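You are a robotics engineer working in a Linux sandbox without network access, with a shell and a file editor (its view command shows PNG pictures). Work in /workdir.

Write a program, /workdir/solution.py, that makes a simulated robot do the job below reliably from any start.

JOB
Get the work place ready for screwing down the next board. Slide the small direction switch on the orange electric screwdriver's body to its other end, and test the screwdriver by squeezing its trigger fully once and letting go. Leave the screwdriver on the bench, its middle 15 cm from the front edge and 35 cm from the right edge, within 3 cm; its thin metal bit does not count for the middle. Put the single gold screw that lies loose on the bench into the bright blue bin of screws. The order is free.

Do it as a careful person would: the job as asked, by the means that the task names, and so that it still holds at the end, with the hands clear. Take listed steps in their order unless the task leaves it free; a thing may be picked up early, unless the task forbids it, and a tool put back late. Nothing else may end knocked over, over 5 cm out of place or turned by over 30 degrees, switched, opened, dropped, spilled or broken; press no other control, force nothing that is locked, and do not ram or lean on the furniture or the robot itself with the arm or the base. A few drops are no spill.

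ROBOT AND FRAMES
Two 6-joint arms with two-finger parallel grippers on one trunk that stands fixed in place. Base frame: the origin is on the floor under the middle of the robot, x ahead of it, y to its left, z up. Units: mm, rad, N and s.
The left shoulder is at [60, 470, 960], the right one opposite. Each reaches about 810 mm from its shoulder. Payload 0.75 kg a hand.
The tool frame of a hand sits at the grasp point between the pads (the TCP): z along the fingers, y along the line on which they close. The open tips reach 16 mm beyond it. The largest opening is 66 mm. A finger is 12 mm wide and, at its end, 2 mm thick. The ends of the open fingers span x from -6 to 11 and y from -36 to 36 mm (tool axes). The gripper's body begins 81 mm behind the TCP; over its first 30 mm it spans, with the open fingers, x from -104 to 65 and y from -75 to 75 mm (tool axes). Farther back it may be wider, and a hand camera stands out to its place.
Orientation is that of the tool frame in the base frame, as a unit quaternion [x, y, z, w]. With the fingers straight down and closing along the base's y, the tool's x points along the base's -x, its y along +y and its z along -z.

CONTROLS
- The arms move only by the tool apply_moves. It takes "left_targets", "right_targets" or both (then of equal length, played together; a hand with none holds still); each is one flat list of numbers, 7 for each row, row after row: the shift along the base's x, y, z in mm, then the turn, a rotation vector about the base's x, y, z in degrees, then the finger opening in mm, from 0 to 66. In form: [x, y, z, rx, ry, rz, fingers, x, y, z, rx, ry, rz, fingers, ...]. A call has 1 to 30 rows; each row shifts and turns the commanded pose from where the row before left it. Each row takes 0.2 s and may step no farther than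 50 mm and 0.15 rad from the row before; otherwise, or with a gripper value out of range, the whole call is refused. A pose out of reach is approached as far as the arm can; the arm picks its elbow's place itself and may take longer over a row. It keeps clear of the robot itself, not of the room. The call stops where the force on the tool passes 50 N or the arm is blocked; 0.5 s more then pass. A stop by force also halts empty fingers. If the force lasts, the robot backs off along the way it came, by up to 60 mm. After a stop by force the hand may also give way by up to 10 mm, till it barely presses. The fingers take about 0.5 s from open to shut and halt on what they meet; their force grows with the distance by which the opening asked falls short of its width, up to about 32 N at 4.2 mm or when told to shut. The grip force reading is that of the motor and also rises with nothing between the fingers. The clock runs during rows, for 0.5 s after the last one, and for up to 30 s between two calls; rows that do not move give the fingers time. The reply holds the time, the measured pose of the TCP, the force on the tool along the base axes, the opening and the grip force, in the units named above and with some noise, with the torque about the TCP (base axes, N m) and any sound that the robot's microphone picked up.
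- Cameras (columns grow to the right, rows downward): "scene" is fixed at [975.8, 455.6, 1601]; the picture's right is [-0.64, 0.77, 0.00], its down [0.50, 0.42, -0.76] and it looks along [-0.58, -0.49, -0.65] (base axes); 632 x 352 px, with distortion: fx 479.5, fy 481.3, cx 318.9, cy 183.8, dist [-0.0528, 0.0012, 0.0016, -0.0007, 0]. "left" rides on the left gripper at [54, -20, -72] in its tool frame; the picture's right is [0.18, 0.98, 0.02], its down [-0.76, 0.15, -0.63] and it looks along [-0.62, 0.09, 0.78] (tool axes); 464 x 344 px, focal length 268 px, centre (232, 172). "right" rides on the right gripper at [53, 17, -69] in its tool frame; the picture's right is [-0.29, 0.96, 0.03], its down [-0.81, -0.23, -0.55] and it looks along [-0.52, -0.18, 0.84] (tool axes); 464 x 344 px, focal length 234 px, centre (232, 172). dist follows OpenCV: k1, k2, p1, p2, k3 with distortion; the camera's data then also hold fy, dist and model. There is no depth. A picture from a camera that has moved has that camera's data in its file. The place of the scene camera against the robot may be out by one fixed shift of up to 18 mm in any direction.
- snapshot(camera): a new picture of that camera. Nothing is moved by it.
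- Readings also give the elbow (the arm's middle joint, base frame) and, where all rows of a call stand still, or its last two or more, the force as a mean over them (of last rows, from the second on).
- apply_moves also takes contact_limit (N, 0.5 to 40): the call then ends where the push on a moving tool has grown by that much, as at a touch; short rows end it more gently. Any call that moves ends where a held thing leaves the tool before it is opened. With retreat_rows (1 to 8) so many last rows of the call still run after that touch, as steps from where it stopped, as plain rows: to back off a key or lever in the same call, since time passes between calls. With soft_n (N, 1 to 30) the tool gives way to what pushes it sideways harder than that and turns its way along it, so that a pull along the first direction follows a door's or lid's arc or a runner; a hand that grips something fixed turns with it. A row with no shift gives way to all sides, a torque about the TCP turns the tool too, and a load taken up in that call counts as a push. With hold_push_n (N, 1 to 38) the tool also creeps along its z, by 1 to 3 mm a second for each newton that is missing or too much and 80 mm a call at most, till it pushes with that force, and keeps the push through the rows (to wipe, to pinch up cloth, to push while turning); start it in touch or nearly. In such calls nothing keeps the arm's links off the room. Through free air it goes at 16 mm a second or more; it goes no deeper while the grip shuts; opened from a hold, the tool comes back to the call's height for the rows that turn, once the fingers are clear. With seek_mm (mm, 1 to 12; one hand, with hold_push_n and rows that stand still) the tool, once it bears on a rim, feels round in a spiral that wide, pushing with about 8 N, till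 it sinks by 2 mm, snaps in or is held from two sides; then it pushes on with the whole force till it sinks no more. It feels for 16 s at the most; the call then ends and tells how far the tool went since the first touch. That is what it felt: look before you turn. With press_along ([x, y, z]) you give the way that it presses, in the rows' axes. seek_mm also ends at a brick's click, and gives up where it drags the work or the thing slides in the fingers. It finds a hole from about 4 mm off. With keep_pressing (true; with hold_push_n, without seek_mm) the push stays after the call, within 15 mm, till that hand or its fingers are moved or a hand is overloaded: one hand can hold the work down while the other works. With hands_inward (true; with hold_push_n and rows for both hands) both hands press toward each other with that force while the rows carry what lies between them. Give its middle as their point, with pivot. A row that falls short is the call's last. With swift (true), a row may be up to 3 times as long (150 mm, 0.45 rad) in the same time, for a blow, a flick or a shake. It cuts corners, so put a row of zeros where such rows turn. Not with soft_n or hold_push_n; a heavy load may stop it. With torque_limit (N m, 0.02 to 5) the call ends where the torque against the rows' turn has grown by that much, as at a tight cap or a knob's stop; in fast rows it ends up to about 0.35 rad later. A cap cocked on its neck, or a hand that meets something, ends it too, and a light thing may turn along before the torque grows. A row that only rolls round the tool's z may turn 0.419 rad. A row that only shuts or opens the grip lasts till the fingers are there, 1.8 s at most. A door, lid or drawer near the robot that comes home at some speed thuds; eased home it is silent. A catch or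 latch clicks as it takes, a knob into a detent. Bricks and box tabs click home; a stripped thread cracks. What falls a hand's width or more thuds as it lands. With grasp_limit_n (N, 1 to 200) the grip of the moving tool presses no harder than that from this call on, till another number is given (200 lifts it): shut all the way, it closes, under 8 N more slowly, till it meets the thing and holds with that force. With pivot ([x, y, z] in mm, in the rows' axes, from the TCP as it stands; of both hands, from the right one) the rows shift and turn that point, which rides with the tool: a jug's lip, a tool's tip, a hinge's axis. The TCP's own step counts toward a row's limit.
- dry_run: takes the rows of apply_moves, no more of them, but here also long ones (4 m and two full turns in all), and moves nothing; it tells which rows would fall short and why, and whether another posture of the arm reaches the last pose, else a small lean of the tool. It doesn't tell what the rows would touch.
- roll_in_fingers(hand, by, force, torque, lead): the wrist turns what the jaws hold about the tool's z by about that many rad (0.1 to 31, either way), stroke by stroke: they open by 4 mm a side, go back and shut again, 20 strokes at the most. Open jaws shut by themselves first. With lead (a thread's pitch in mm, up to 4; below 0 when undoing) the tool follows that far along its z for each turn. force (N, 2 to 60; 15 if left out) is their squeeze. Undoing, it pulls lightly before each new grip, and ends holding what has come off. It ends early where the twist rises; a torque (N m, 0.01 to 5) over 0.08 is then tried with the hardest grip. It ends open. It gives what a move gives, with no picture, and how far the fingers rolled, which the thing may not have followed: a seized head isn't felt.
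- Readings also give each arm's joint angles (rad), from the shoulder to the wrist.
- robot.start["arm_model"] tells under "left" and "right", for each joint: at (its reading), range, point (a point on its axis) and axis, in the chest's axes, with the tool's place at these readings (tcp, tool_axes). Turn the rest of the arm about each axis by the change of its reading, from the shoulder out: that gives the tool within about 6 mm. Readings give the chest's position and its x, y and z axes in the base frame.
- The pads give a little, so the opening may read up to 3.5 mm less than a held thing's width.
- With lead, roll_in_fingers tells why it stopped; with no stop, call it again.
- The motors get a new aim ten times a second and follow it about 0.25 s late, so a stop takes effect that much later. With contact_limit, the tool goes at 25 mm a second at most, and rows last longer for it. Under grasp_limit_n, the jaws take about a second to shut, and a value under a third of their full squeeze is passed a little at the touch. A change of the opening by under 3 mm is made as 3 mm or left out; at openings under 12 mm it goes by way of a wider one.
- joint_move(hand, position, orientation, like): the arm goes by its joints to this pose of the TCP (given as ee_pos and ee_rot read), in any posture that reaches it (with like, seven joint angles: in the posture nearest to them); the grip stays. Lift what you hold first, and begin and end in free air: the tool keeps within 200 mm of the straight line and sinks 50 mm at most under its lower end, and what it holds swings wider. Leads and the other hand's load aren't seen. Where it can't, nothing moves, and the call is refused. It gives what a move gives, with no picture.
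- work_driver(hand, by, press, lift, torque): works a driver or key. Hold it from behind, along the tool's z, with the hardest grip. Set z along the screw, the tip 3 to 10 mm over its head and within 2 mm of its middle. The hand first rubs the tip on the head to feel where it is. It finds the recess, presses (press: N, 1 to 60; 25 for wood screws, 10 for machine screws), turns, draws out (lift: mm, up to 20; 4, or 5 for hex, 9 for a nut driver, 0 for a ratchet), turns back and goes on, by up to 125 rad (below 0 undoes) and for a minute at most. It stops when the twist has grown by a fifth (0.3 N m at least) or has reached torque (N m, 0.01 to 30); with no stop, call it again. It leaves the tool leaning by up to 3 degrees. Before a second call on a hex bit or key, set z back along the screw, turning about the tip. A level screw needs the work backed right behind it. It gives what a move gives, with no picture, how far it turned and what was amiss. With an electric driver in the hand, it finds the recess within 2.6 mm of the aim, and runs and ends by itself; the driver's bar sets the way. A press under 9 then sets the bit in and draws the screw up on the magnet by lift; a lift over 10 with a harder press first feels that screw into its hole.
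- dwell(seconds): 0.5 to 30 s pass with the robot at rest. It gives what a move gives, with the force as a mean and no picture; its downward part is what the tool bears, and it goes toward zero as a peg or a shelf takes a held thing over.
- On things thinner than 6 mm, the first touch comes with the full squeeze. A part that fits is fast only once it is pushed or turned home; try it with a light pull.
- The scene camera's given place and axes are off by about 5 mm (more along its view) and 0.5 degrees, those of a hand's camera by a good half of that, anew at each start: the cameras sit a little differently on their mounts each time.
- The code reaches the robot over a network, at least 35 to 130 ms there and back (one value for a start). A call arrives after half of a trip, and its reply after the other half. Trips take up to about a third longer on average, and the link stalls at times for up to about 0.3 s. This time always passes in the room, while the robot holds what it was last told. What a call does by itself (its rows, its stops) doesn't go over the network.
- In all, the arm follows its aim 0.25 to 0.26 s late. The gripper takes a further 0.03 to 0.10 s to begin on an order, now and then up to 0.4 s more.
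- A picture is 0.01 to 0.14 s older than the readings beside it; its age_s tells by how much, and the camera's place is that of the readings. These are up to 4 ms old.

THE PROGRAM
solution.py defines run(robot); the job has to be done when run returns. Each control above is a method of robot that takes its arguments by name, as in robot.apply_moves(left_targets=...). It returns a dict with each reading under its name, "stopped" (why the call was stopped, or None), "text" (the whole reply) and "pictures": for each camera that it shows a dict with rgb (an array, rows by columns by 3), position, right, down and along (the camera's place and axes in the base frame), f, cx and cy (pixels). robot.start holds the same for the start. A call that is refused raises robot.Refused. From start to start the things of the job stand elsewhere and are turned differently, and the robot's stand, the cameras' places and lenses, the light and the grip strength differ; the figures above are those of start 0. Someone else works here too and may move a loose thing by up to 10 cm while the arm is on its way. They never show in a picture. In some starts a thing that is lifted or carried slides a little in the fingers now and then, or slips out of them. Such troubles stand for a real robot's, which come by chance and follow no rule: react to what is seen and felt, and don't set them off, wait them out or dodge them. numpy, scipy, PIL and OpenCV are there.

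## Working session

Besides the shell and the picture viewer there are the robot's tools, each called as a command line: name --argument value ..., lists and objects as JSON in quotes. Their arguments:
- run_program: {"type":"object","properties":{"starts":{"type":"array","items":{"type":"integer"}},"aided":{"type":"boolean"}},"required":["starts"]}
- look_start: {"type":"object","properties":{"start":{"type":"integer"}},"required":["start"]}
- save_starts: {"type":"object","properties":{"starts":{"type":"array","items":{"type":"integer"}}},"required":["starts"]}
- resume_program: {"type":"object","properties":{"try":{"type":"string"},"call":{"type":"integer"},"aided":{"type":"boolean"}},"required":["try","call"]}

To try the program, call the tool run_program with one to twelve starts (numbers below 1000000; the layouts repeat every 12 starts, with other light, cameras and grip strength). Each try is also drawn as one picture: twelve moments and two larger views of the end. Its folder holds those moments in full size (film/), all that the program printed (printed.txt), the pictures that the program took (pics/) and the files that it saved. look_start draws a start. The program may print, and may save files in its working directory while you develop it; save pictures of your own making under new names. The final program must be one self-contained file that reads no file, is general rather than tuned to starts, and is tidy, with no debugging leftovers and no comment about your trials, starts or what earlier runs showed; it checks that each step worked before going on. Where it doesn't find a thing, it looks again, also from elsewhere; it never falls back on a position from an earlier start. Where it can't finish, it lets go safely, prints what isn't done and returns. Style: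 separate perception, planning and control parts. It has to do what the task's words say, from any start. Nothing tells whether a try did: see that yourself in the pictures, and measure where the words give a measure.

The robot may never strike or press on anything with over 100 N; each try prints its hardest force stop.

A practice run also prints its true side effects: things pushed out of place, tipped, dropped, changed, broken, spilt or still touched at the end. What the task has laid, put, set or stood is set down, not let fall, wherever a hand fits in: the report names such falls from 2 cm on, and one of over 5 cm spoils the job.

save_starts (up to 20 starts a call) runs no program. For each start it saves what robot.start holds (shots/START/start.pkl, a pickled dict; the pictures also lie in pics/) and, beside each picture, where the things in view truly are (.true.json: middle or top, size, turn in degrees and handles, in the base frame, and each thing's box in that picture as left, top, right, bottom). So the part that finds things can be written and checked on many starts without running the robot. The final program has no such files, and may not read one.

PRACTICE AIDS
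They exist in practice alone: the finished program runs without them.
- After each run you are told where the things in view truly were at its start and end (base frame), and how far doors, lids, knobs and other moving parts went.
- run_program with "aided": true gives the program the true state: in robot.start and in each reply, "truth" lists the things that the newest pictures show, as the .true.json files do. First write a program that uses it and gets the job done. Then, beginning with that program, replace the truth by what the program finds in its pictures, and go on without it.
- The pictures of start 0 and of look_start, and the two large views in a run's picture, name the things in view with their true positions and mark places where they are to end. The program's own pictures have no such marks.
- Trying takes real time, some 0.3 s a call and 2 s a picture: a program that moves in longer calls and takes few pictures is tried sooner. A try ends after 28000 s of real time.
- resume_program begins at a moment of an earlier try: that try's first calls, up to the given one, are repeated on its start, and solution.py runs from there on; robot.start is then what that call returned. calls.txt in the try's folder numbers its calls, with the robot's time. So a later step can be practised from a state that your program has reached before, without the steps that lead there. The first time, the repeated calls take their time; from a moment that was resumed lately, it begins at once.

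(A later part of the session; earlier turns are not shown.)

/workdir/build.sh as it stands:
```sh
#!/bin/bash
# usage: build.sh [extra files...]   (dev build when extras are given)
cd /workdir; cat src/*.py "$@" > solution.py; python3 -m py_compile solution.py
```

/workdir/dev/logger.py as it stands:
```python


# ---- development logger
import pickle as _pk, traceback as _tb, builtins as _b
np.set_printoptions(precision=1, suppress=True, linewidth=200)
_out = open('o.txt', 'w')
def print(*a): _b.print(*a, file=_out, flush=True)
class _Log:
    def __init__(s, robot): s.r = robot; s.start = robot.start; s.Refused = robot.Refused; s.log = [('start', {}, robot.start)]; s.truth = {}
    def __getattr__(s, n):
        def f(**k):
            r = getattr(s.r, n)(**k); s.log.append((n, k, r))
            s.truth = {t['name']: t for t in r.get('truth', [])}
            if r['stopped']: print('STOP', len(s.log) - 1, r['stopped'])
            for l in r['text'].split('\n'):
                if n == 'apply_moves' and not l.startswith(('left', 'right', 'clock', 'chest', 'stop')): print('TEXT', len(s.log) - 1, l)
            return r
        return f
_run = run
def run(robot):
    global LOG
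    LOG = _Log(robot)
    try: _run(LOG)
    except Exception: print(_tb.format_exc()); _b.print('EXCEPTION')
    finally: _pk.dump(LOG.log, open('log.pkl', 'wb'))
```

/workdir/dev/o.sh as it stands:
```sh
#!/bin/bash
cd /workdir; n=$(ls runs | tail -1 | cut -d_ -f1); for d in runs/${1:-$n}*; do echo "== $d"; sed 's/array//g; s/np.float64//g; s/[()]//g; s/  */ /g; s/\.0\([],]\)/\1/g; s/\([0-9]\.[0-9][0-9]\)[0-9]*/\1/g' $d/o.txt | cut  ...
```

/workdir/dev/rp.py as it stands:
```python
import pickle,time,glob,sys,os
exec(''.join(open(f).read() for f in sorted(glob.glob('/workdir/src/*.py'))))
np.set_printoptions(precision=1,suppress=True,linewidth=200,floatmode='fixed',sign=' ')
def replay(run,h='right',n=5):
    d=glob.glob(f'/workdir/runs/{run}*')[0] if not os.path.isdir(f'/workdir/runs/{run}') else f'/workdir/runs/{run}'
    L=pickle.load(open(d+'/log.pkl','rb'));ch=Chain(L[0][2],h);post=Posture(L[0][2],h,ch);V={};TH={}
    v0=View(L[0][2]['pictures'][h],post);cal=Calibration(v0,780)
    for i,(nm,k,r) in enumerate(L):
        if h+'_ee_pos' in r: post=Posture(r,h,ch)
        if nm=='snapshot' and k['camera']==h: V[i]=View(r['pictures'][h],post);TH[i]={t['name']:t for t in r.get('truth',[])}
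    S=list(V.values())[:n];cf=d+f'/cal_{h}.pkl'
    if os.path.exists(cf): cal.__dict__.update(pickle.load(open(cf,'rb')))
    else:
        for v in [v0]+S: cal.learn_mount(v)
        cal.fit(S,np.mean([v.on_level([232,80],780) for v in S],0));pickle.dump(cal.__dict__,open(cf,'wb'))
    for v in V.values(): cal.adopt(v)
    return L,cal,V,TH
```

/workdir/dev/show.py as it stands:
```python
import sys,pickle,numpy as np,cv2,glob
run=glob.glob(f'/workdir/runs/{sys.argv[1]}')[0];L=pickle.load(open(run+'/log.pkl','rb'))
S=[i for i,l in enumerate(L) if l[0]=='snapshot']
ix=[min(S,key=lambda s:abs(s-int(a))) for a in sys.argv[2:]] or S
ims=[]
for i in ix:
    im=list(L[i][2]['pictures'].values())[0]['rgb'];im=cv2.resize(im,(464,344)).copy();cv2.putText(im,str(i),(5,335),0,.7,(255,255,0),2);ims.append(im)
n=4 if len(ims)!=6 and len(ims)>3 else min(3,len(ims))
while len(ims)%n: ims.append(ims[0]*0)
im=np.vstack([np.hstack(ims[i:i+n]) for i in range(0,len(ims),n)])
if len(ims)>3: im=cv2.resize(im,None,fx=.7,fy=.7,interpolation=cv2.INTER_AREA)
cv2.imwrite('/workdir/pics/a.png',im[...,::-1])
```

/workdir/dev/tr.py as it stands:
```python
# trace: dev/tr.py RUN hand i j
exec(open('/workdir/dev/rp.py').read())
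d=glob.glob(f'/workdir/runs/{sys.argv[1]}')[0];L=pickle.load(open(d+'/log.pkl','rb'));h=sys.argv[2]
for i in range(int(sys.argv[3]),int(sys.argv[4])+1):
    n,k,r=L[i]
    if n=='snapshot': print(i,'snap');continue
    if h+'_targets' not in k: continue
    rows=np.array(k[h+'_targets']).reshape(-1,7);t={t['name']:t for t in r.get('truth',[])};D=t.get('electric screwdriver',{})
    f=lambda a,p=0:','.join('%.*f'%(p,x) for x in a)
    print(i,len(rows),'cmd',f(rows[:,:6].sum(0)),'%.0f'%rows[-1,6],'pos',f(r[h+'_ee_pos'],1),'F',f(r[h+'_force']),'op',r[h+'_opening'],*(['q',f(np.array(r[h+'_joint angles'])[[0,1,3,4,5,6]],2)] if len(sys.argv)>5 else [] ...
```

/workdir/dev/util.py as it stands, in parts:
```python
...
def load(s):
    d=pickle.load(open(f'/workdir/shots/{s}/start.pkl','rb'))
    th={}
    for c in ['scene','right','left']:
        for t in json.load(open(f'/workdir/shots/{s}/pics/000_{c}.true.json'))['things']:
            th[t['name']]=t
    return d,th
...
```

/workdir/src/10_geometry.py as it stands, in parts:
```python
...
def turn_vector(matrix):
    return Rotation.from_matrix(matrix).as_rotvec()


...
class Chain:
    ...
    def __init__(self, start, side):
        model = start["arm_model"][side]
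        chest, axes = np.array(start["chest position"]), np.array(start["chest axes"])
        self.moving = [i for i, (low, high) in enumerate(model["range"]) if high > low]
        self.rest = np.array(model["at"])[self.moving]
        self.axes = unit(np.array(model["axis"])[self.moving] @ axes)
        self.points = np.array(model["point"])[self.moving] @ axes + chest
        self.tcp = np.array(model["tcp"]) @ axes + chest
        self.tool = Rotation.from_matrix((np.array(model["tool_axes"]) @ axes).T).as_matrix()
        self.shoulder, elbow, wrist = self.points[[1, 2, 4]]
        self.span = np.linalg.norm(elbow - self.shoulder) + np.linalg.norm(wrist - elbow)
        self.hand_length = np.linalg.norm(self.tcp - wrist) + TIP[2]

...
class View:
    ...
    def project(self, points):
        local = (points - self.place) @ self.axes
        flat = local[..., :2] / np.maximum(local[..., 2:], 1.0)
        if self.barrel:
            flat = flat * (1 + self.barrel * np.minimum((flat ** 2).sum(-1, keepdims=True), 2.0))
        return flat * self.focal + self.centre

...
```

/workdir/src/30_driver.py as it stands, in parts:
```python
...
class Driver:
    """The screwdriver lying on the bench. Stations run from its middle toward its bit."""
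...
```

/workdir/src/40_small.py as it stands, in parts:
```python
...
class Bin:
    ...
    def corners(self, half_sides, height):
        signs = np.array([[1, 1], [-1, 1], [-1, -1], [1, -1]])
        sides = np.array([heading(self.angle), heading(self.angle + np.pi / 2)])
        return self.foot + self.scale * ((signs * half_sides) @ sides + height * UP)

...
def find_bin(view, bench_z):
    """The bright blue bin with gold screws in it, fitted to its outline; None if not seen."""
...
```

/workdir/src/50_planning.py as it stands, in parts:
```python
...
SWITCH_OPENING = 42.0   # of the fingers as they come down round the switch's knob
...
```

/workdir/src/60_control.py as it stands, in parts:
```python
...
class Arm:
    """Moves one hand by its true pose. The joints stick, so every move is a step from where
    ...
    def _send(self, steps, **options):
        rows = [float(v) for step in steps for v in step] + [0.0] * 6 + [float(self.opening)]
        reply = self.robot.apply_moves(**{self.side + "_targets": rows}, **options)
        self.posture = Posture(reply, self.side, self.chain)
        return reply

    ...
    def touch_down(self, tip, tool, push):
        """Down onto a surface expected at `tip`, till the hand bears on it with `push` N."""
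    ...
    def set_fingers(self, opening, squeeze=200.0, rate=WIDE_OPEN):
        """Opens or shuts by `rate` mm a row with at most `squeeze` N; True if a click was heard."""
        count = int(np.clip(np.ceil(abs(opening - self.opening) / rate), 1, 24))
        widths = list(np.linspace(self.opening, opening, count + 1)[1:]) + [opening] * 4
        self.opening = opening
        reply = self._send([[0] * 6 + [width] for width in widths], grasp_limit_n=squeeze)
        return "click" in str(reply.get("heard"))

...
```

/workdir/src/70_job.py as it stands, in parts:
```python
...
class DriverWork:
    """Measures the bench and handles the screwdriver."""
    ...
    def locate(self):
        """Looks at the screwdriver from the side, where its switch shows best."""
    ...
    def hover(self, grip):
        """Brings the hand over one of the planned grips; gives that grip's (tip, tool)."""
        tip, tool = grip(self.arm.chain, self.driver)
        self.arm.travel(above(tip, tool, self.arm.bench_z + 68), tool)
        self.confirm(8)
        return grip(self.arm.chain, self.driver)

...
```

View /workdir/pics/a.png

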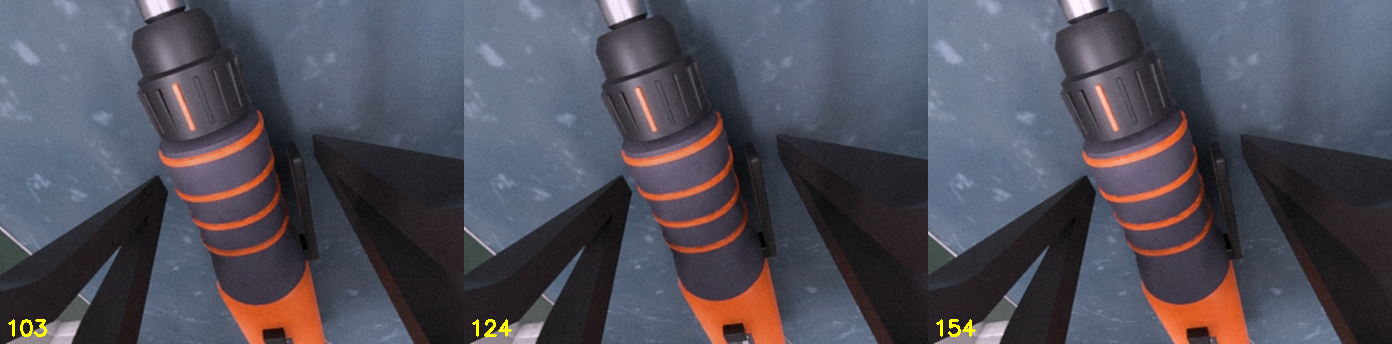

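```bash
cd /workdir && sed -i "s/print(i,len(rows),'cmd',f(rows\[:,:6\].sum(0))/print(i,'c',f(rows[:,:3].sum(0))/; s/'pos',f(r\[h+'_ee_pos'\],1)/'p',f(r[h+'_ee_pos'],1)/" dev/tr.py; python3 dev/tr.py 009_start7 right 123 128; python3 dev/tr.py 009_start7 right 157 170;  python3 dev/tr.py 009_start7 right 236 245; python3 dev/show.py 009_start7 110 150 232
```

```text
123 c 0,0,0 23 p 388.4,-227.6,843.2 F 0,1,10 op 24.5 388,-231,804 0.3
124 c 0,0,0 20 p 388.4,-226.3,843.3 F 1,4,9 op 20.3 388,-232,804 0.4
125 c 0,0,0 16 p 387.6,-225.4,842.8 F -5,1,7 op 17.5 388,-232,804 0.4
126 c 0,0,0 12 p 387.1,-224.6,843.0 F -6,1,7 op 13.6 388,-233,804 0.6
127 c 0,0,0 17 p 387.7,-224.2,843.0 F 2,6,9 op 16.1 388,-233,804 0.1
128 c 3,2,12 17 p 387.7,-224.9,843.4 F 3,6,-2 op 16.1 388,-233,804 0.1
157 c -0,0,-1 42 p 387.6,-234.5,843.1 F 2,0,15 op 42.0 388,-236,804 0.0
158 c -0,0,-1 42 p 387.7,-234.5,843.0 F 1,0,18 op 42.3 388,-236,804 0.0
159 c 0,0,0 34 p 388.4,-235.9,842.8 F -1,-2,18 op 35.0 388,-235,804 0.0
160 c 0,0,0 30 p 388.3,-235.4,842.8 F -0,-1,18 op 31.5 388,-236,804 0.2
161 c 0,0,0 27 p 388.2,-234.2,843.0 F 4,2,16 op 28.0 388,-236,804 0.3
162 c 0,0,0 23 p 388.0,-232.8,843.0 F 4,1,16 op 24.5 388,-236,804 0.3
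163 c 0,0,0 20 p 387.4,-231.5,842.9 F -5,-1,11 op 20.6 388,-236,804 0.4
164 c 0,0,0 16 p 386.9,-230.5,842.7 F -4,-1,10 op 17.1 388,-237,804 0.7
165 c 0,0,0 12 p 386.6,-229.5,842.5 F -3,0,10 op 13.3 388,-237,804 1.3
166 c 0,0,0 16 p 386.5,-229.0,842.5 F -2,1,11 op 15.7 388,-237,804 0.1
167 c 3,2,12 16 p 386.7,-229.2,842.8 F 9,10,1 op 15.7 388,-237,804 0.1
168 c 0,-0,66 16 p 384.3,-234.4,897.5 F -0,-0,-10 op 16.4 388,-240,804 0.1
169 c 3,5,11 16 p 388.5,-230.9,909.0 F 0,-0,-10 op 16.4 388,-240,804 0.1
170 c 0,0,0 66 p 388.5,-230.7,909.1 F 0,-0,-8 op 66.1 388,-240,804 0.1
236 c -0,0,-1 42 p 386.1,-245.2,843.2 F 1,1,10 op 42.0 387,-244,804 2.4
237 c 0,0,0 34 p 386.9,-247.0,842.8 F -6,-6,10 op 33.9 387,-244,804 2.3
238 c 0,0,0 30 p 387.2,-246.3,843.0 F 0,1,12 op 31.5 388,-244,804 2.5
239 c 0,0,0 27 p 386.5,-245.5,843.0 F -0,-0,7 op 26.9 387,-244,804 3.6
240 c 0,0,0 23 p 386.6,-244.4,842.9 F -0,0,9 op 23.4 387,-244,804 4.7
241 c 0,0,0 20 p 386.4,-243.9,842.8 F 0,1,8 op 19.9 387,-244,804 5.9
242 c 0,0,0 16 p 386.6,-244.2,842.7 F 1,0,9 op 16.1 387,-244,804 9.0
243 c 0,0,0 13 p 386.6,-243.9,842.7 F 1,2,10 op 13.6 387,-244,804 9.0
244 c 0,0,0 17 p 386.4,-243.3,843.0 F 1,2,9 op 16.4 387,-244,804 9.0
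245 c 3,2,12 17 p 386.5,-243.3,843.2 F 9,7,-2 op 16.4 387,-244,804 9.0
```

View /workdir/pics/a.png

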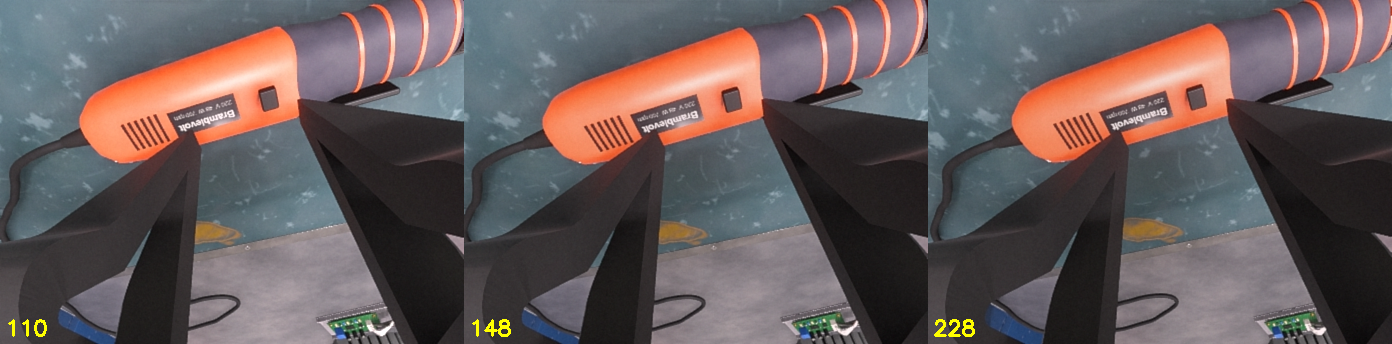

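```bash
cd /workdir && cat > dev/sw.py <<'E'
exec(open('/workdir/dev/rp.py').read())
L=pickle.load(open(glob.glob(f'/workdir/runs/{sys.argv[1]}')[0]+'/log.pkl','rb'));R0=None
for i in range(int(sys.argv[2]),int(sys.argv[3])+1):
    n,k,r=L[i]
    if n=='snapshot': continue
    R=Rotation.from_quat(r['right_ee_rot']).as_matrix();R0=R if R0 is None else R0
    t={t['name']:t for t in r.get('truth',[])}
    print(i,r['right_opening'],'g',r['right_grasp_force'],'rot',np.degrees(turn_vector(R@R0.T)),'T',r['right_wrist_torque'],t.get('direction switch',{}).get('now'))
E
python3 dev/sw.py 009_start7 153 165; python3 dev/tr.py 009_start7 right 190 206; python3 - <<'E'
exec(open('/workdir/dev/rp.py').read())
L,cal,V,TH=replay('009_start7',n=6);np.set_printoptions(precision=5);print(repr(cal.errors),cal.bench_z,repr(np.median(cal.mount_shifts,0)),list(V)[:12])
E
sed -n 98,103p runs/009_start7/calls.txt | cut -c1-150
```

```text
153 41.6 g 0.1 rot [ 0.0  0.0  0.0] T [-0.26, 0.3, -0.05] 0.1
154 41.6 g 0.0 rot [ 0.0  0.0  0.0] T [-0.26, 0.29, -0.05] 0.1
155 41.6 g 0.5 rot [ 0.1  0.0  0.0] T [-0.27, 0.35, -0.01] 0.1
156 41.6 g 0.2 rot [ 0.1 -0.1  0.0] T [-0.37, 0.41, -0.04] 0.1
157 42.0 g 1.4 rot [ 0.1 -0.1  0.0] T [-0.5, 0.55, -0.08] 0.0
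158 42.3 g 1.7 rot [ 0.1 -0.1  0.0] T [-0.65, 0.7, -0.14] 0.0
159 35.0 g 2.3 rot [ 0.0 -0.2  0.1] T [-0.4, 0.28, -0.16] 0.0
160 31.5 g 4.1 rot [-0.0 -0.2  0.5] T [-0.79, 0.58, -0.01] 0.2
161 28.0 g 5.1 rot [ 0.4 -0.1  0.7] T [-0.68, 0.53, 0.08] 0.3
162 24.5 g 4.5 rot [ 0.7 -0.3  0.5] T [-0.48, 0.59, 0.0] 0.3
163 20.6 g 4.5 rot [ 0.9 -0.2  0.3] T [-0.29, 0.36, -0.04] 0.4
164 17.1 g 4.2 rot [ 0.9 -0.2  0.3] T [-0.13, 0.42, -0.02] 0.7
165 13.3 g 4.7 rot [ 1.0 -0.3  0.3] T [-0.21, 0.38, 0.02] 1.3
190 c -0,-0,-5 42 p 386.3,-239.9,852.9 F 4,1,7 op 42.0 388,-240,804 0.1
191 c 0,0,-4 42 p 386.0,-238.9,848.1 F 1,2,6 op 42.0 388,-240,804 0.1
192 c 1,-1,-1 42 p 387.0,-239.7,846.3 F -2,-1,4 op 42.0 388,-240,804 0.1
193 c -0,0,-1 42 p 386.5,-240.1,844.6 F -4,-2,4 op 42.0 388,-240,804 0.1
194 c -0,0,-1 42 p 386.6,-240.1,843.6 F 0,1,6 op 42.0 388,-240,804 0.1
195 c -0,0,-1 42 p 386.8,-240.2,843.0 F 0,0,6 op 42.0 388,-240,804 0.1
196 c -0,0,-1 42 p 387.0,-240.1,843.0 F -0,1,11 op 42.0 388,-240,804 0.1
197 c -0,0,-1 42 p 387.2,-240.1,842.9 F 4,2,16 op 42.3 388,-240,804 0.1
198 c -0,0,-1 42 p 387.2,-240.0,842.8 F 3,2,19 op 42.3 388,-240,804 0.1
199 c 0,0,0 34 p 387.9,-241.9,842.9 F 4,1,21 op 36.0 388,-240,804 0.2
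200 c 0,0,0 30 p 387.6,-240.5,842.9 F -0,0,16 op 31.8 388,-240,804 0.3
201 c 0,0,0 27 p 387.3,-238.7,843.0 F -1,1,13 op 28.0 388,-240,804 0.3
202 c 0,0,0 23 p 387.4,-237.5,843.0 F 6,5,16 op 24.8 388,-240,804 0.4
203 c 0,0,0 20 p 387.0,-236.3,843.0 F -2,1,10 op 21.3 388,-241,804 0.6
204 c 0,0,0 16 p 386.7,-235.2,843.1 F -4,1,10 op 17.5 388,-241,804 1.2
205 c 0,0,0 12 p 386.6,-234.8,842.8 F -3,2,10 op 13.6 388,-241,804 2.2
206 c 0,0,0 17 p 386.5,-234.4,842.9 F -2,4,11 op 16.1 388,-241,804 2.2
array([ 0.00000,  0.00555, -0.00707,  0.03288,  0.06939, -0.00331, -0.00152, -0.00451,  0.00577, -0.04009, -0.86129,  0.00463]) 781.9328636112494 array([-4.96611, -2.87304,  1.59365]) [3, 6, 9, 12, 15, 18, 20, 22, 24, 26, 28, 30]
98 120.8 s apply_moves
99 121.8 s apply_moves
100 122.0 s snapshot
101 124.0 s apply_moves
102 125.1 s apply_moves
103 126.1 s apply_moves
```

```bash
cd /workdir && cat > dev/exp2.py <<'E'
def T():
    t=LOG.truth;d=t.get('electric screwdriver',{})
    return d.get('centre'),'sw',t.get('direction switch',{}).get('now')
def run(robot):
    A=Arm(robot,'right');c=A.calibration
    c.errors=np.array([ 0.00000,  0.00555, -0.00707,  0.03288,  0.06939, -0.00331, -0.00152, -0.00451,  0.00577, -0.04009, -0.86129,  0.00463]);c.bench_z=781.93;c.mount_shifts=[np.array([-4.96611, -2.87304,  1.59365])]
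    w=DriverWork(A);w.driver=Driver(np.array([371.,-227,804]),1.62);w.locate();print(w.driver)
    for rep,push in enumerate((20,20,30,12)):
        A.set_fingers(SWITCH_OPENING);tip,tool=w.hover(switch_grip)
        print(A.touch_down(tip,tool,push),A.tip-tip,A.posture.force,*T())
        way=-w.driver.switch_side*w.driver.along;p0=A.tip;tot=0
        for o in np.arange(38,11,-4.):
            A.opening=o;r=A._send([np.r_[way*2,0,0,0,o]]+[[0]*6+[o]]*2);tot+=2
            print(o,A.posture.opening,'g',r['right_grasp_force'],A.tip-p0,A.posture.force,*T())
            if rep!=0 and r.get('heard'): break
        lag=tot-(A.tip-p0)@way;A.opening=o=A.posture.opening+4
        A._send([np.r_[-way*(lag+2),0,0,0,o]]+[[0]*6+[o]]*2);print('ease',lag,A.tip-p0,*T())
        w.locate();print(w.driver,*T())
E
python3 - <<'E'
p='/workdir/dev/logger.py';s=open(p).read()
s=s.replace("    LOG = _Log(robot)\n","""    if 'arm_model' not in robot.start or len(robot.start['pictures']) < 3:
        st = dict(robot.apply_moves(right_targets=[0] * 6 + [66])); st.setdefault('arm_model', robot.start.get('arm_model') or _MODEL)
        st['pictures'] = {c: robot.snapshot(camera=c)['pictures'][c] for c in ('left', 'right')}; robot.start = st
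    LOG = _Log(robot)
""").replace("finally: _pk.dump(LOG.log, open('log.pkl', 'wb'))","""finally:
        _pk.dump(LOG.log, open('log.pkl', 'wb'))
        for a in _ARMS: _pk.dump(a.calibration.__dict__, open(f'cal_{a.side}.pkl', 'wb'))""")
import pickle
m=pickle.load(open('/workdir/runs/009_start7/log.pkl','rb'))[0][2]['arm_model']
s+=f"""_ARMS = []; _init = Arm.__init__
def _reg(s, *a): _init(s, *a); _ARMS.append(s)
Arm.__init__ = _reg
_MODEL = {m!r}
"""
open(p,'w').write(s)
E
./build.sh dev/exp2.py dev/logger.py
```

```text
(no output)
```

resume_program --try "009_start7" --call 99 --aided true

```text
start 7: the program ran to its end; ended at 319 s after 177 calls; force stops 0; side effects: none; picture: runs/010_start7/film.png
truly, at the start (base frame, mm): direction switch middle [429.0, -135.0, 828.0], slid to 0.0 (shut 0.0, open 9.0); screwdriver trigger middle [452.0, -91.0, 804.0], turned to -0.0 degrees (shut 0.0, open 6.0); electric screwdriver middle [432.0, -139.0, 804.0], turned -87.0 degrees; teal mat top [387.0, -236.0, 782.0], turned -87.0 degrees; thin stray screw middle [282.0, 131.0, 784.0], turned -87.0 degrees; bright blue parts bin middle [309.0, 215.0, 805.0], turned -142.0 degrees; screwdriver bit middle [422.0, 3.0, 804.0], turned to -0.0 degrees (shut 0.0, open 360.0); torque ring middle [424.0, -39.0, 804.0], turned to -0.0 degrees (shut -60.0, open 60.0)
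truly, at the end (base frame, mm): direction switch middle [387.0, -227.0, 828.0], slid to 0.0 (shut 0.0, open 9.0); screwdriver trigger middle [411.0, -183.0, 804.0], turned to -0.0 degrees (shut 0.0, open 6.0); electric screwdriver middle [391.0, -231.0, 804.0], turned -87.0 degrees; teal mat top [387.0, -236.0, 782.0], turned -87.0 degrees; bright blue parts bin middle [309.0, 215.0, 805.0], turned -142.0 degrees; torque ring middle [383.0, -130.0, 804.0], turned to -0.0 degrees (shut -60.0, open 60.0); screwdriver bit middle [381.0, -89.0, 804.0], turned to 0.0 degrees (shut 0.0, open 360.0); screwdriver cord middle [693.0, -446.0, 787.0]; power board middle [654.0, 377.0, 821.0], turned -84.0 degrees; aluminium chassis plate middle [676.0, 355.0, 829.0], turned -84.0 degrees
truly, parts that move: direction switch slides from 0 (shut) to 9 (open) mm: 0 at the start, 0 to 9 on the way, 0 at the end; screwdriver trigger turns from 0 (shut) to 6 (open) degrees: -0 at the start, -0 to -0 on the way, -0 at the end; screwdriver bit turns from 0 (shut) to 360 (open) degrees: -0 at the start, -0 to -0 on the way, 0 at the end; torque ring turns from -60 (shut) to 60 (open) degrees: -0 at the start, -0 to -0 on the way, -0 at the end; air screwdriver bit turns from 0 (shut) to 360 (open) degrees: 0 at the start, 0 to 0 on the way, 0 at the end
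```

```bash
cd /workdir && dev/o.sh "" 60
```

```text
== runs/010_start7
Drivermiddle=[ 371.6, -227.1, 804.2], angle=1.62, knob=4.62, roll=-0.02
True [ 1.9 0.9 -1.1] [ 0.9 -0.5 26.6] [389, -231, 804] sw 0.0
38.0 39.2 g 3.3 [ 1.3 -1.6 0.1] [ 2.3 0.9 27.8] [390, -231, 804] sw 0.0
34.0 36.8 g 7.8 [ 1.5 -2.8 0.1] [ 2.9 2.9 25.8] [390, -231, 804] sw 0.2
30.0 32.5 g 8.5 [ 0.2 -1.8 -0.5] [ 3. 5.1 24.6] [389, -231, 804] sw 1.2
26.0 28.0 g 6.1 [ 0.3 -3.3 -0.4] [ 1.7 5.3 25.3] [389, -231, 804] sw 4.8
TEXT 34 heard: click
22.0 23.8 g 5.9 [ 0.7 -5.2 -0.4] [ 3.1 5.7 24.3] [389, -231, 804] sw 9.0
18.0 19.9 g 7.0 [ 0. -3.7 -0.4] [ 0.4 7. 19.5] [389, -231, 804] sw 9.0
14.0 16.4 g 8.0 [-0.1 -2.4 -0.5] [ 4.6 11.4 17. ] [389, -232, 804] sw 9.0
ease 11.56 [ 0.2 -1.1 -0.8] [389, -232, 804] sw 9.0
Drivermiddle=[ 372.8, -227.5, 804.2], angle=1.62, knob=-4.62, roll=-0.02 [389, -232, 804] sw 9.0
True [ 1.3 0.6 -2.7] [-0.5 0.7 29.3] [390, -231, 804] sw 9.0
38.0 39.2 g 3.2 [ 1.2 -1.8 0.2] [-3.9 -4.6 28.3] [390, -231, 804] sw 9.0
34.0 35.3 g 4.6 [ 1.6 -3.2 0.2] [-13.2 -14.9 24.7] [390, -231, 804] sw 9.0
30.0 32.5 g 6.8 [ 1.2 -2.2 -0.2] [-17.6 -18.9 23.5] [390, -231, 804] sw 9.0
26.0 29.4 g 12.6 [ 2. -0.6 -0.1] [-14.9 -18.3 25.3] [390, -231, 804] sw 9.0
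22.0 23.4 g 6.3 [ 1.9 2. -0.1] [-16.4 -19.7 23.4] [390, -231, 804] sw 4.4
TEXT 76 heard: click
18.0 18.5 g 31.5 [2.2 4.7 0.3] [-12.7 -15.9 24. ] [390, -231, 804] sw -0.0
ease 7.44 [2.2 5.6 0.1] [390, -232, 804] sw 0.0
Drivermiddle=[ 373.7, -227.5, 804.2], angle=1.62, knob=4.62, roll=-0.02 [390, -232, 804] sw 0.0
True [ 9.7 0.8 -0.2] [ 2.6 -1.5 37.1] [395, -231, 804] sw 0.0
38.0 38.8 g 1.4 [ 2.2 -1.3 0.3] [ 4.7 0.8 35. ] [396, -231, 804] sw 0.0
34.0 36.4 g 8.8 [ 2.6 -2.1 0.4] [10.2 5.1 34.9] [396, -231, 804] sw 0.7
30.0 32.5 g 7.2 [ 4.2 -3.5 0.2] [11. 5.1 35.3] [396, -231, 804] sw 4.1
TEXT 121 heard: click
26.0 26.9 g 5.3 [ 4.8 -5.3 0. ] [ 9.4 4. 31.9] [397, -231, 804] sw 9.0
ease 2.48 [ 3.1 -3.3 0.2] [396, -231, 804] sw 9.0
Drivermiddle=[ 374.2, -226.9, 804.2], angle=1.61, knob=-4.62, roll=-0.02 [391, -231, 804] sw 9.0
True [ 0.6 0.4 -2.9] [ 3.1 3.6 18.9] [391, -231, 804] sw 9.0
38.0 39.5 g 2.9 [ 0.2 -1.6 0. ] [-1.5 -2.8 19.2] [391, -231, 804] sw 9.0
34.0 35.3 g 3.6 [ 0.8 -2.8 0.2] [ -9.3 -11.9 15.9] [391, -231, 804] sw 9.0
30.0 31.5 g 3.5 [ 1. -1.8 -0. ] [-13.1 -15.3 14.8] [391, -231, 804] sw 9.0
26.0 28.0 g 10.1 [ 0.9 -0.5 0. ] [-13.7 -16.9 15.5] [391, -231, 804] sw 8.9
STOP 162 stopped in row 2 right hand: the held thing left the tool; the commanded pose is now the measured one
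TEXT 162 heard: click
22.0 22.4 g 0.2 [0.6 5.2 0.7] [-3.7 -2.6 2.7] [391, -231, 804] sw 0.0
ease 4.84 [0.6 4.8 0.5] [391, -231, 804] sw 0.0
Drivermiddle=[ 374.2, -226.9, 804.2], angle=1.61, knob=4.37, roll=-0.02 [391, -231, 804] sw 0.0
```

```bash
cd /workdir && python3 dev/tr.py 009_start0 left 254 268; python3 - <<'E'
import pickle
for s in (0,7,9):
    L=pickle.load(open(f'/workdir/runs/009_start{s}/log.pkl','rb'))
    print([(i,[t['centre'][2] for t in l[2]['truth'] if 'stray' in t['name']]) for i,l in enumerate(L) if l[0]=='snapshot' and l[1]['camera']=='left'])
print({t['name']:(t.get('centre'),t.get('size')) for l in L for t in l[2].get('truth',[])})
E
python3 dev/show.py 009_start0 225 236 243 245 249 254 261 266 268 272 209 213
```

```text
254 c 6,8,-13 0 p 478.3,284.0,918.3 F 8,-4,2 op 4.5 546,-279,804 9.0
255 c -1,-3,-31 0 p 478.0,280.9,895.8 F 5,-1,6 op 4.5 546,-279,804 9.0
256 c -1,0,-18 0 p 475.5,281.4,877.4 F 4,-3,7 op 4.5 546,-279,804 9.0
257 c 2,-0,-8 0 p 477.0,281.4,869.8 F 3,-2,6 op 4.5 546,-279,804 9.0
258 c 0,-0,-5 0 p 477.9,280.8,864.2 F 3,-2,6 op 4.5 546,-279,804 9.0
259 c -1,0,-2 0 p 477.0,280.8,862.2 F 1,0,5 op 4.5 546,-279,804 9.0
260 snap
261 c 0,0,-31 0 p 478.9,280.3,832.3 F 4,-2,5 op 4.5 546,-279,804 9.0
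262 c -1,1,-14 0 p 478.0,281.5,818.5 F 4,-1,6 op 4.5 546,-279,804 9.0
263 c -1,-0,-7 0 p 477.9,281.4,814.5 F 5,-2,10 op 4.5 546,-279,804 9.0
264 c -0,-0,-5 0 p 476.8,281.9,810.9 F -8,5,10 op 4.8 546,-279,804 9.0
265 c 1,-1,-4 0 p 476.6,281.5,807.1 F -11,5,14 op 4.8 546,-279,804 9.0
266 snap
267 c 0,0,0 14 p 476.6,280.7,807.5 F 4,-3,3 op 13.2 546,-279,804 9.0
268 snap
[(210, [784.0]), (212, []), (214, [784.0]), (216, []), (218, [784.0]), (225, [784.0]), (236, [784.0]), (243, [784.0]), (245, [784.0]), (249, [805.0]), (253, [906.0]), (260, [849.0]), (266, [794.0]), (268, [799.0]), (271, [800.0])]
[(286, []), (288, [784.0]), (290, []), (292, []), (294, []), (302, [784.0]), (312, [784.0]), (318, [784.0]), (320, [784.0]), (324, [798.0]), (328, [899.0]), (334, [846.0]), (341, [790.0]), (343, [795.0]), (346, [799.0])]
[(389, []), (391, [773.0]), (393, [773.0]), (395, []), (397, [773.0]), (405, [773.0]), (416, [773.0]), (427, [773.0]), (429, [773.0]), (433, [792.0]), (437, [899.0]), (445, [839.0]), (454, [782.0]), (456, [785.0]), (460, [785.0])]
{'direction switch': ([394.0, -294.0, 817.0], None), 'screwdriver trigger': ([420.0, -252.0, 792.0], None), 'electric screwdriver': ([397.0, -298.0, 792.0], [240.0, 50.0, 44.0]), 'teal mat': (None, [580.0, 260.0]), 'bright blue parts bin': ([456.0, 68.0, 793.0], [118.0, 60.0, 46.0]), 'torque ring': ([396.0, -197.0, 792.0], None), 'screwdriver bit': ([396.0, -156.0, 792.0], None), 'screwdriver cord': ([692.0, -570.0, 776.0], None), 'wired front panel': ([832.0, -192.0, 787.0], [210.0, 98.0, 33.0]), 'coiled air hose': ([852.0, -49.0, 1030.0], None), 'air screwdriver bit': ([706.0, 57.0, 779.0], None), 'power board': ([705.0, 284.0, 810.0], [180.0, 156.0, 61.0]), 'aluminium chassis plate': ([724.0, 260.0, 818.0], [381.0, 236.0, 95.0]), 'thermistor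 wire': ([779.0, 177.0, 826.0], None), 'thin stray screw': ([450.0, 67.0, 784.0], [6.0, 6.0, 17.0]), 'sensor lead': ([782.0, 100.0, 786.0], None), 'air screwdriver': ([804.0, 59.0, 779.0], [158.0, 17.0, 17.0]), 'sensor connector': ([842.0, 115.0, 786.0], [40.0, 10.0, 7.0]), 'choke lead': ([851.0, 175.0, 819.0], None)}
```

View /workdir/pics/a.png

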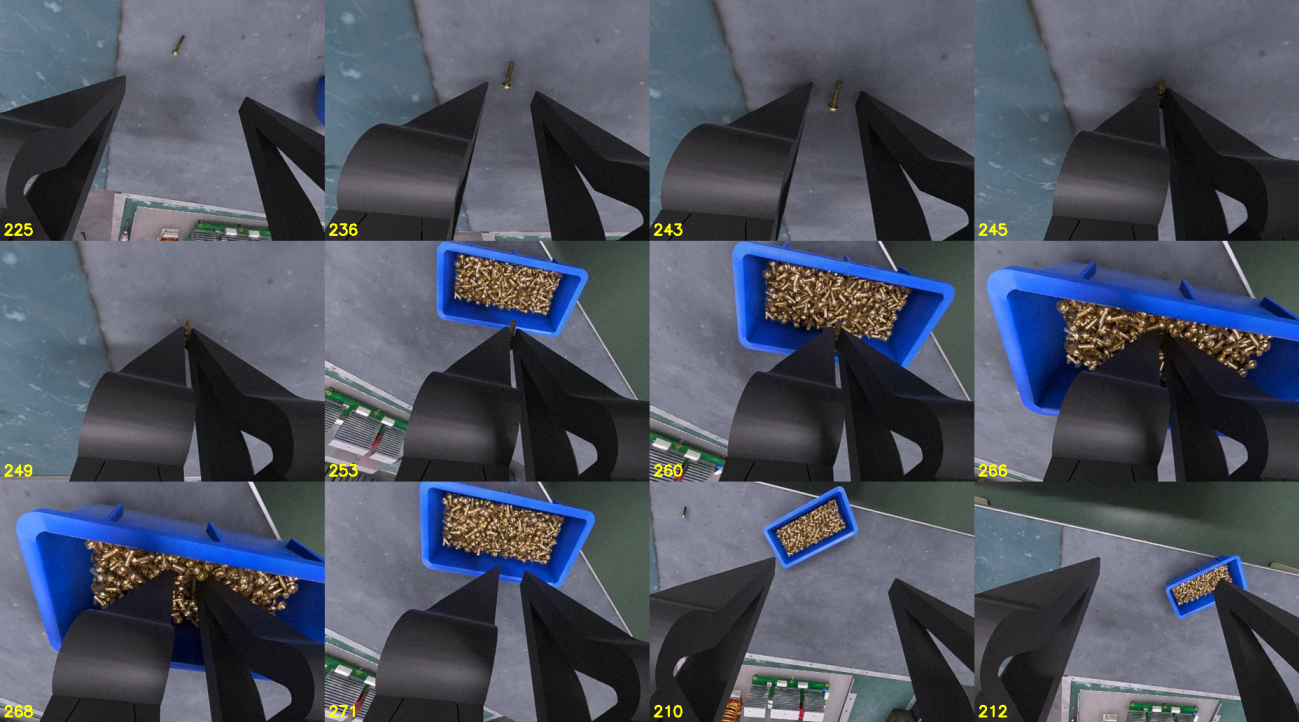

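```bash
cd /workdir && cat > dev/t6.py <<'E'
exec(open('/workdir/dev/rp.py').read())
L,cal,V,TH=replay(sys.argv[1],'left');out=[]
_f=fit_bin
for i in map(int,sys.argv[2:]):
    v=V[i];im=v.rgb.copy()
    def fit_bin(view,outline,z):
        for p in outline.astype(int): im[p[1],p[0]]=(255,0,0)
        return _f(view,outline,z)
    b=find_bin(v,cal.bench_z);print(i,b)
    b=b or B;B=b
    for ring in (b.corners(b.RIM,b.HEIGHT),b.corners(b.BASE,0)): cv2.polylines(im,[np.round(v.project(ring)).astype(np.int32)],True,(0,255,0))
    out.append(im[:200])
out+=[out[0]*0]*(-len(out)%3)
cv2.imwrite('/workdir/pics/a.png',np.vstack([np.hstack(out[i:i+3]) for i in range(0,len(out),3)])[...,::-1])
E
python3 dev/t6.py 009_start0 210 212 253 260 271 266
```

```text
210 Bin(foot=array([ 471.8,  282.0,  777.8]), angle=np.float64(-0.9606753264040911), scale=np.float64(1.1098478871741706))
212 Bin(foot=array([ 471.1,  283.9,  777.8]), angle=np.float64(2.181142694506823), scale=np.float64(1.070073752878301))
253 None
260 None
271 None
266 None
```

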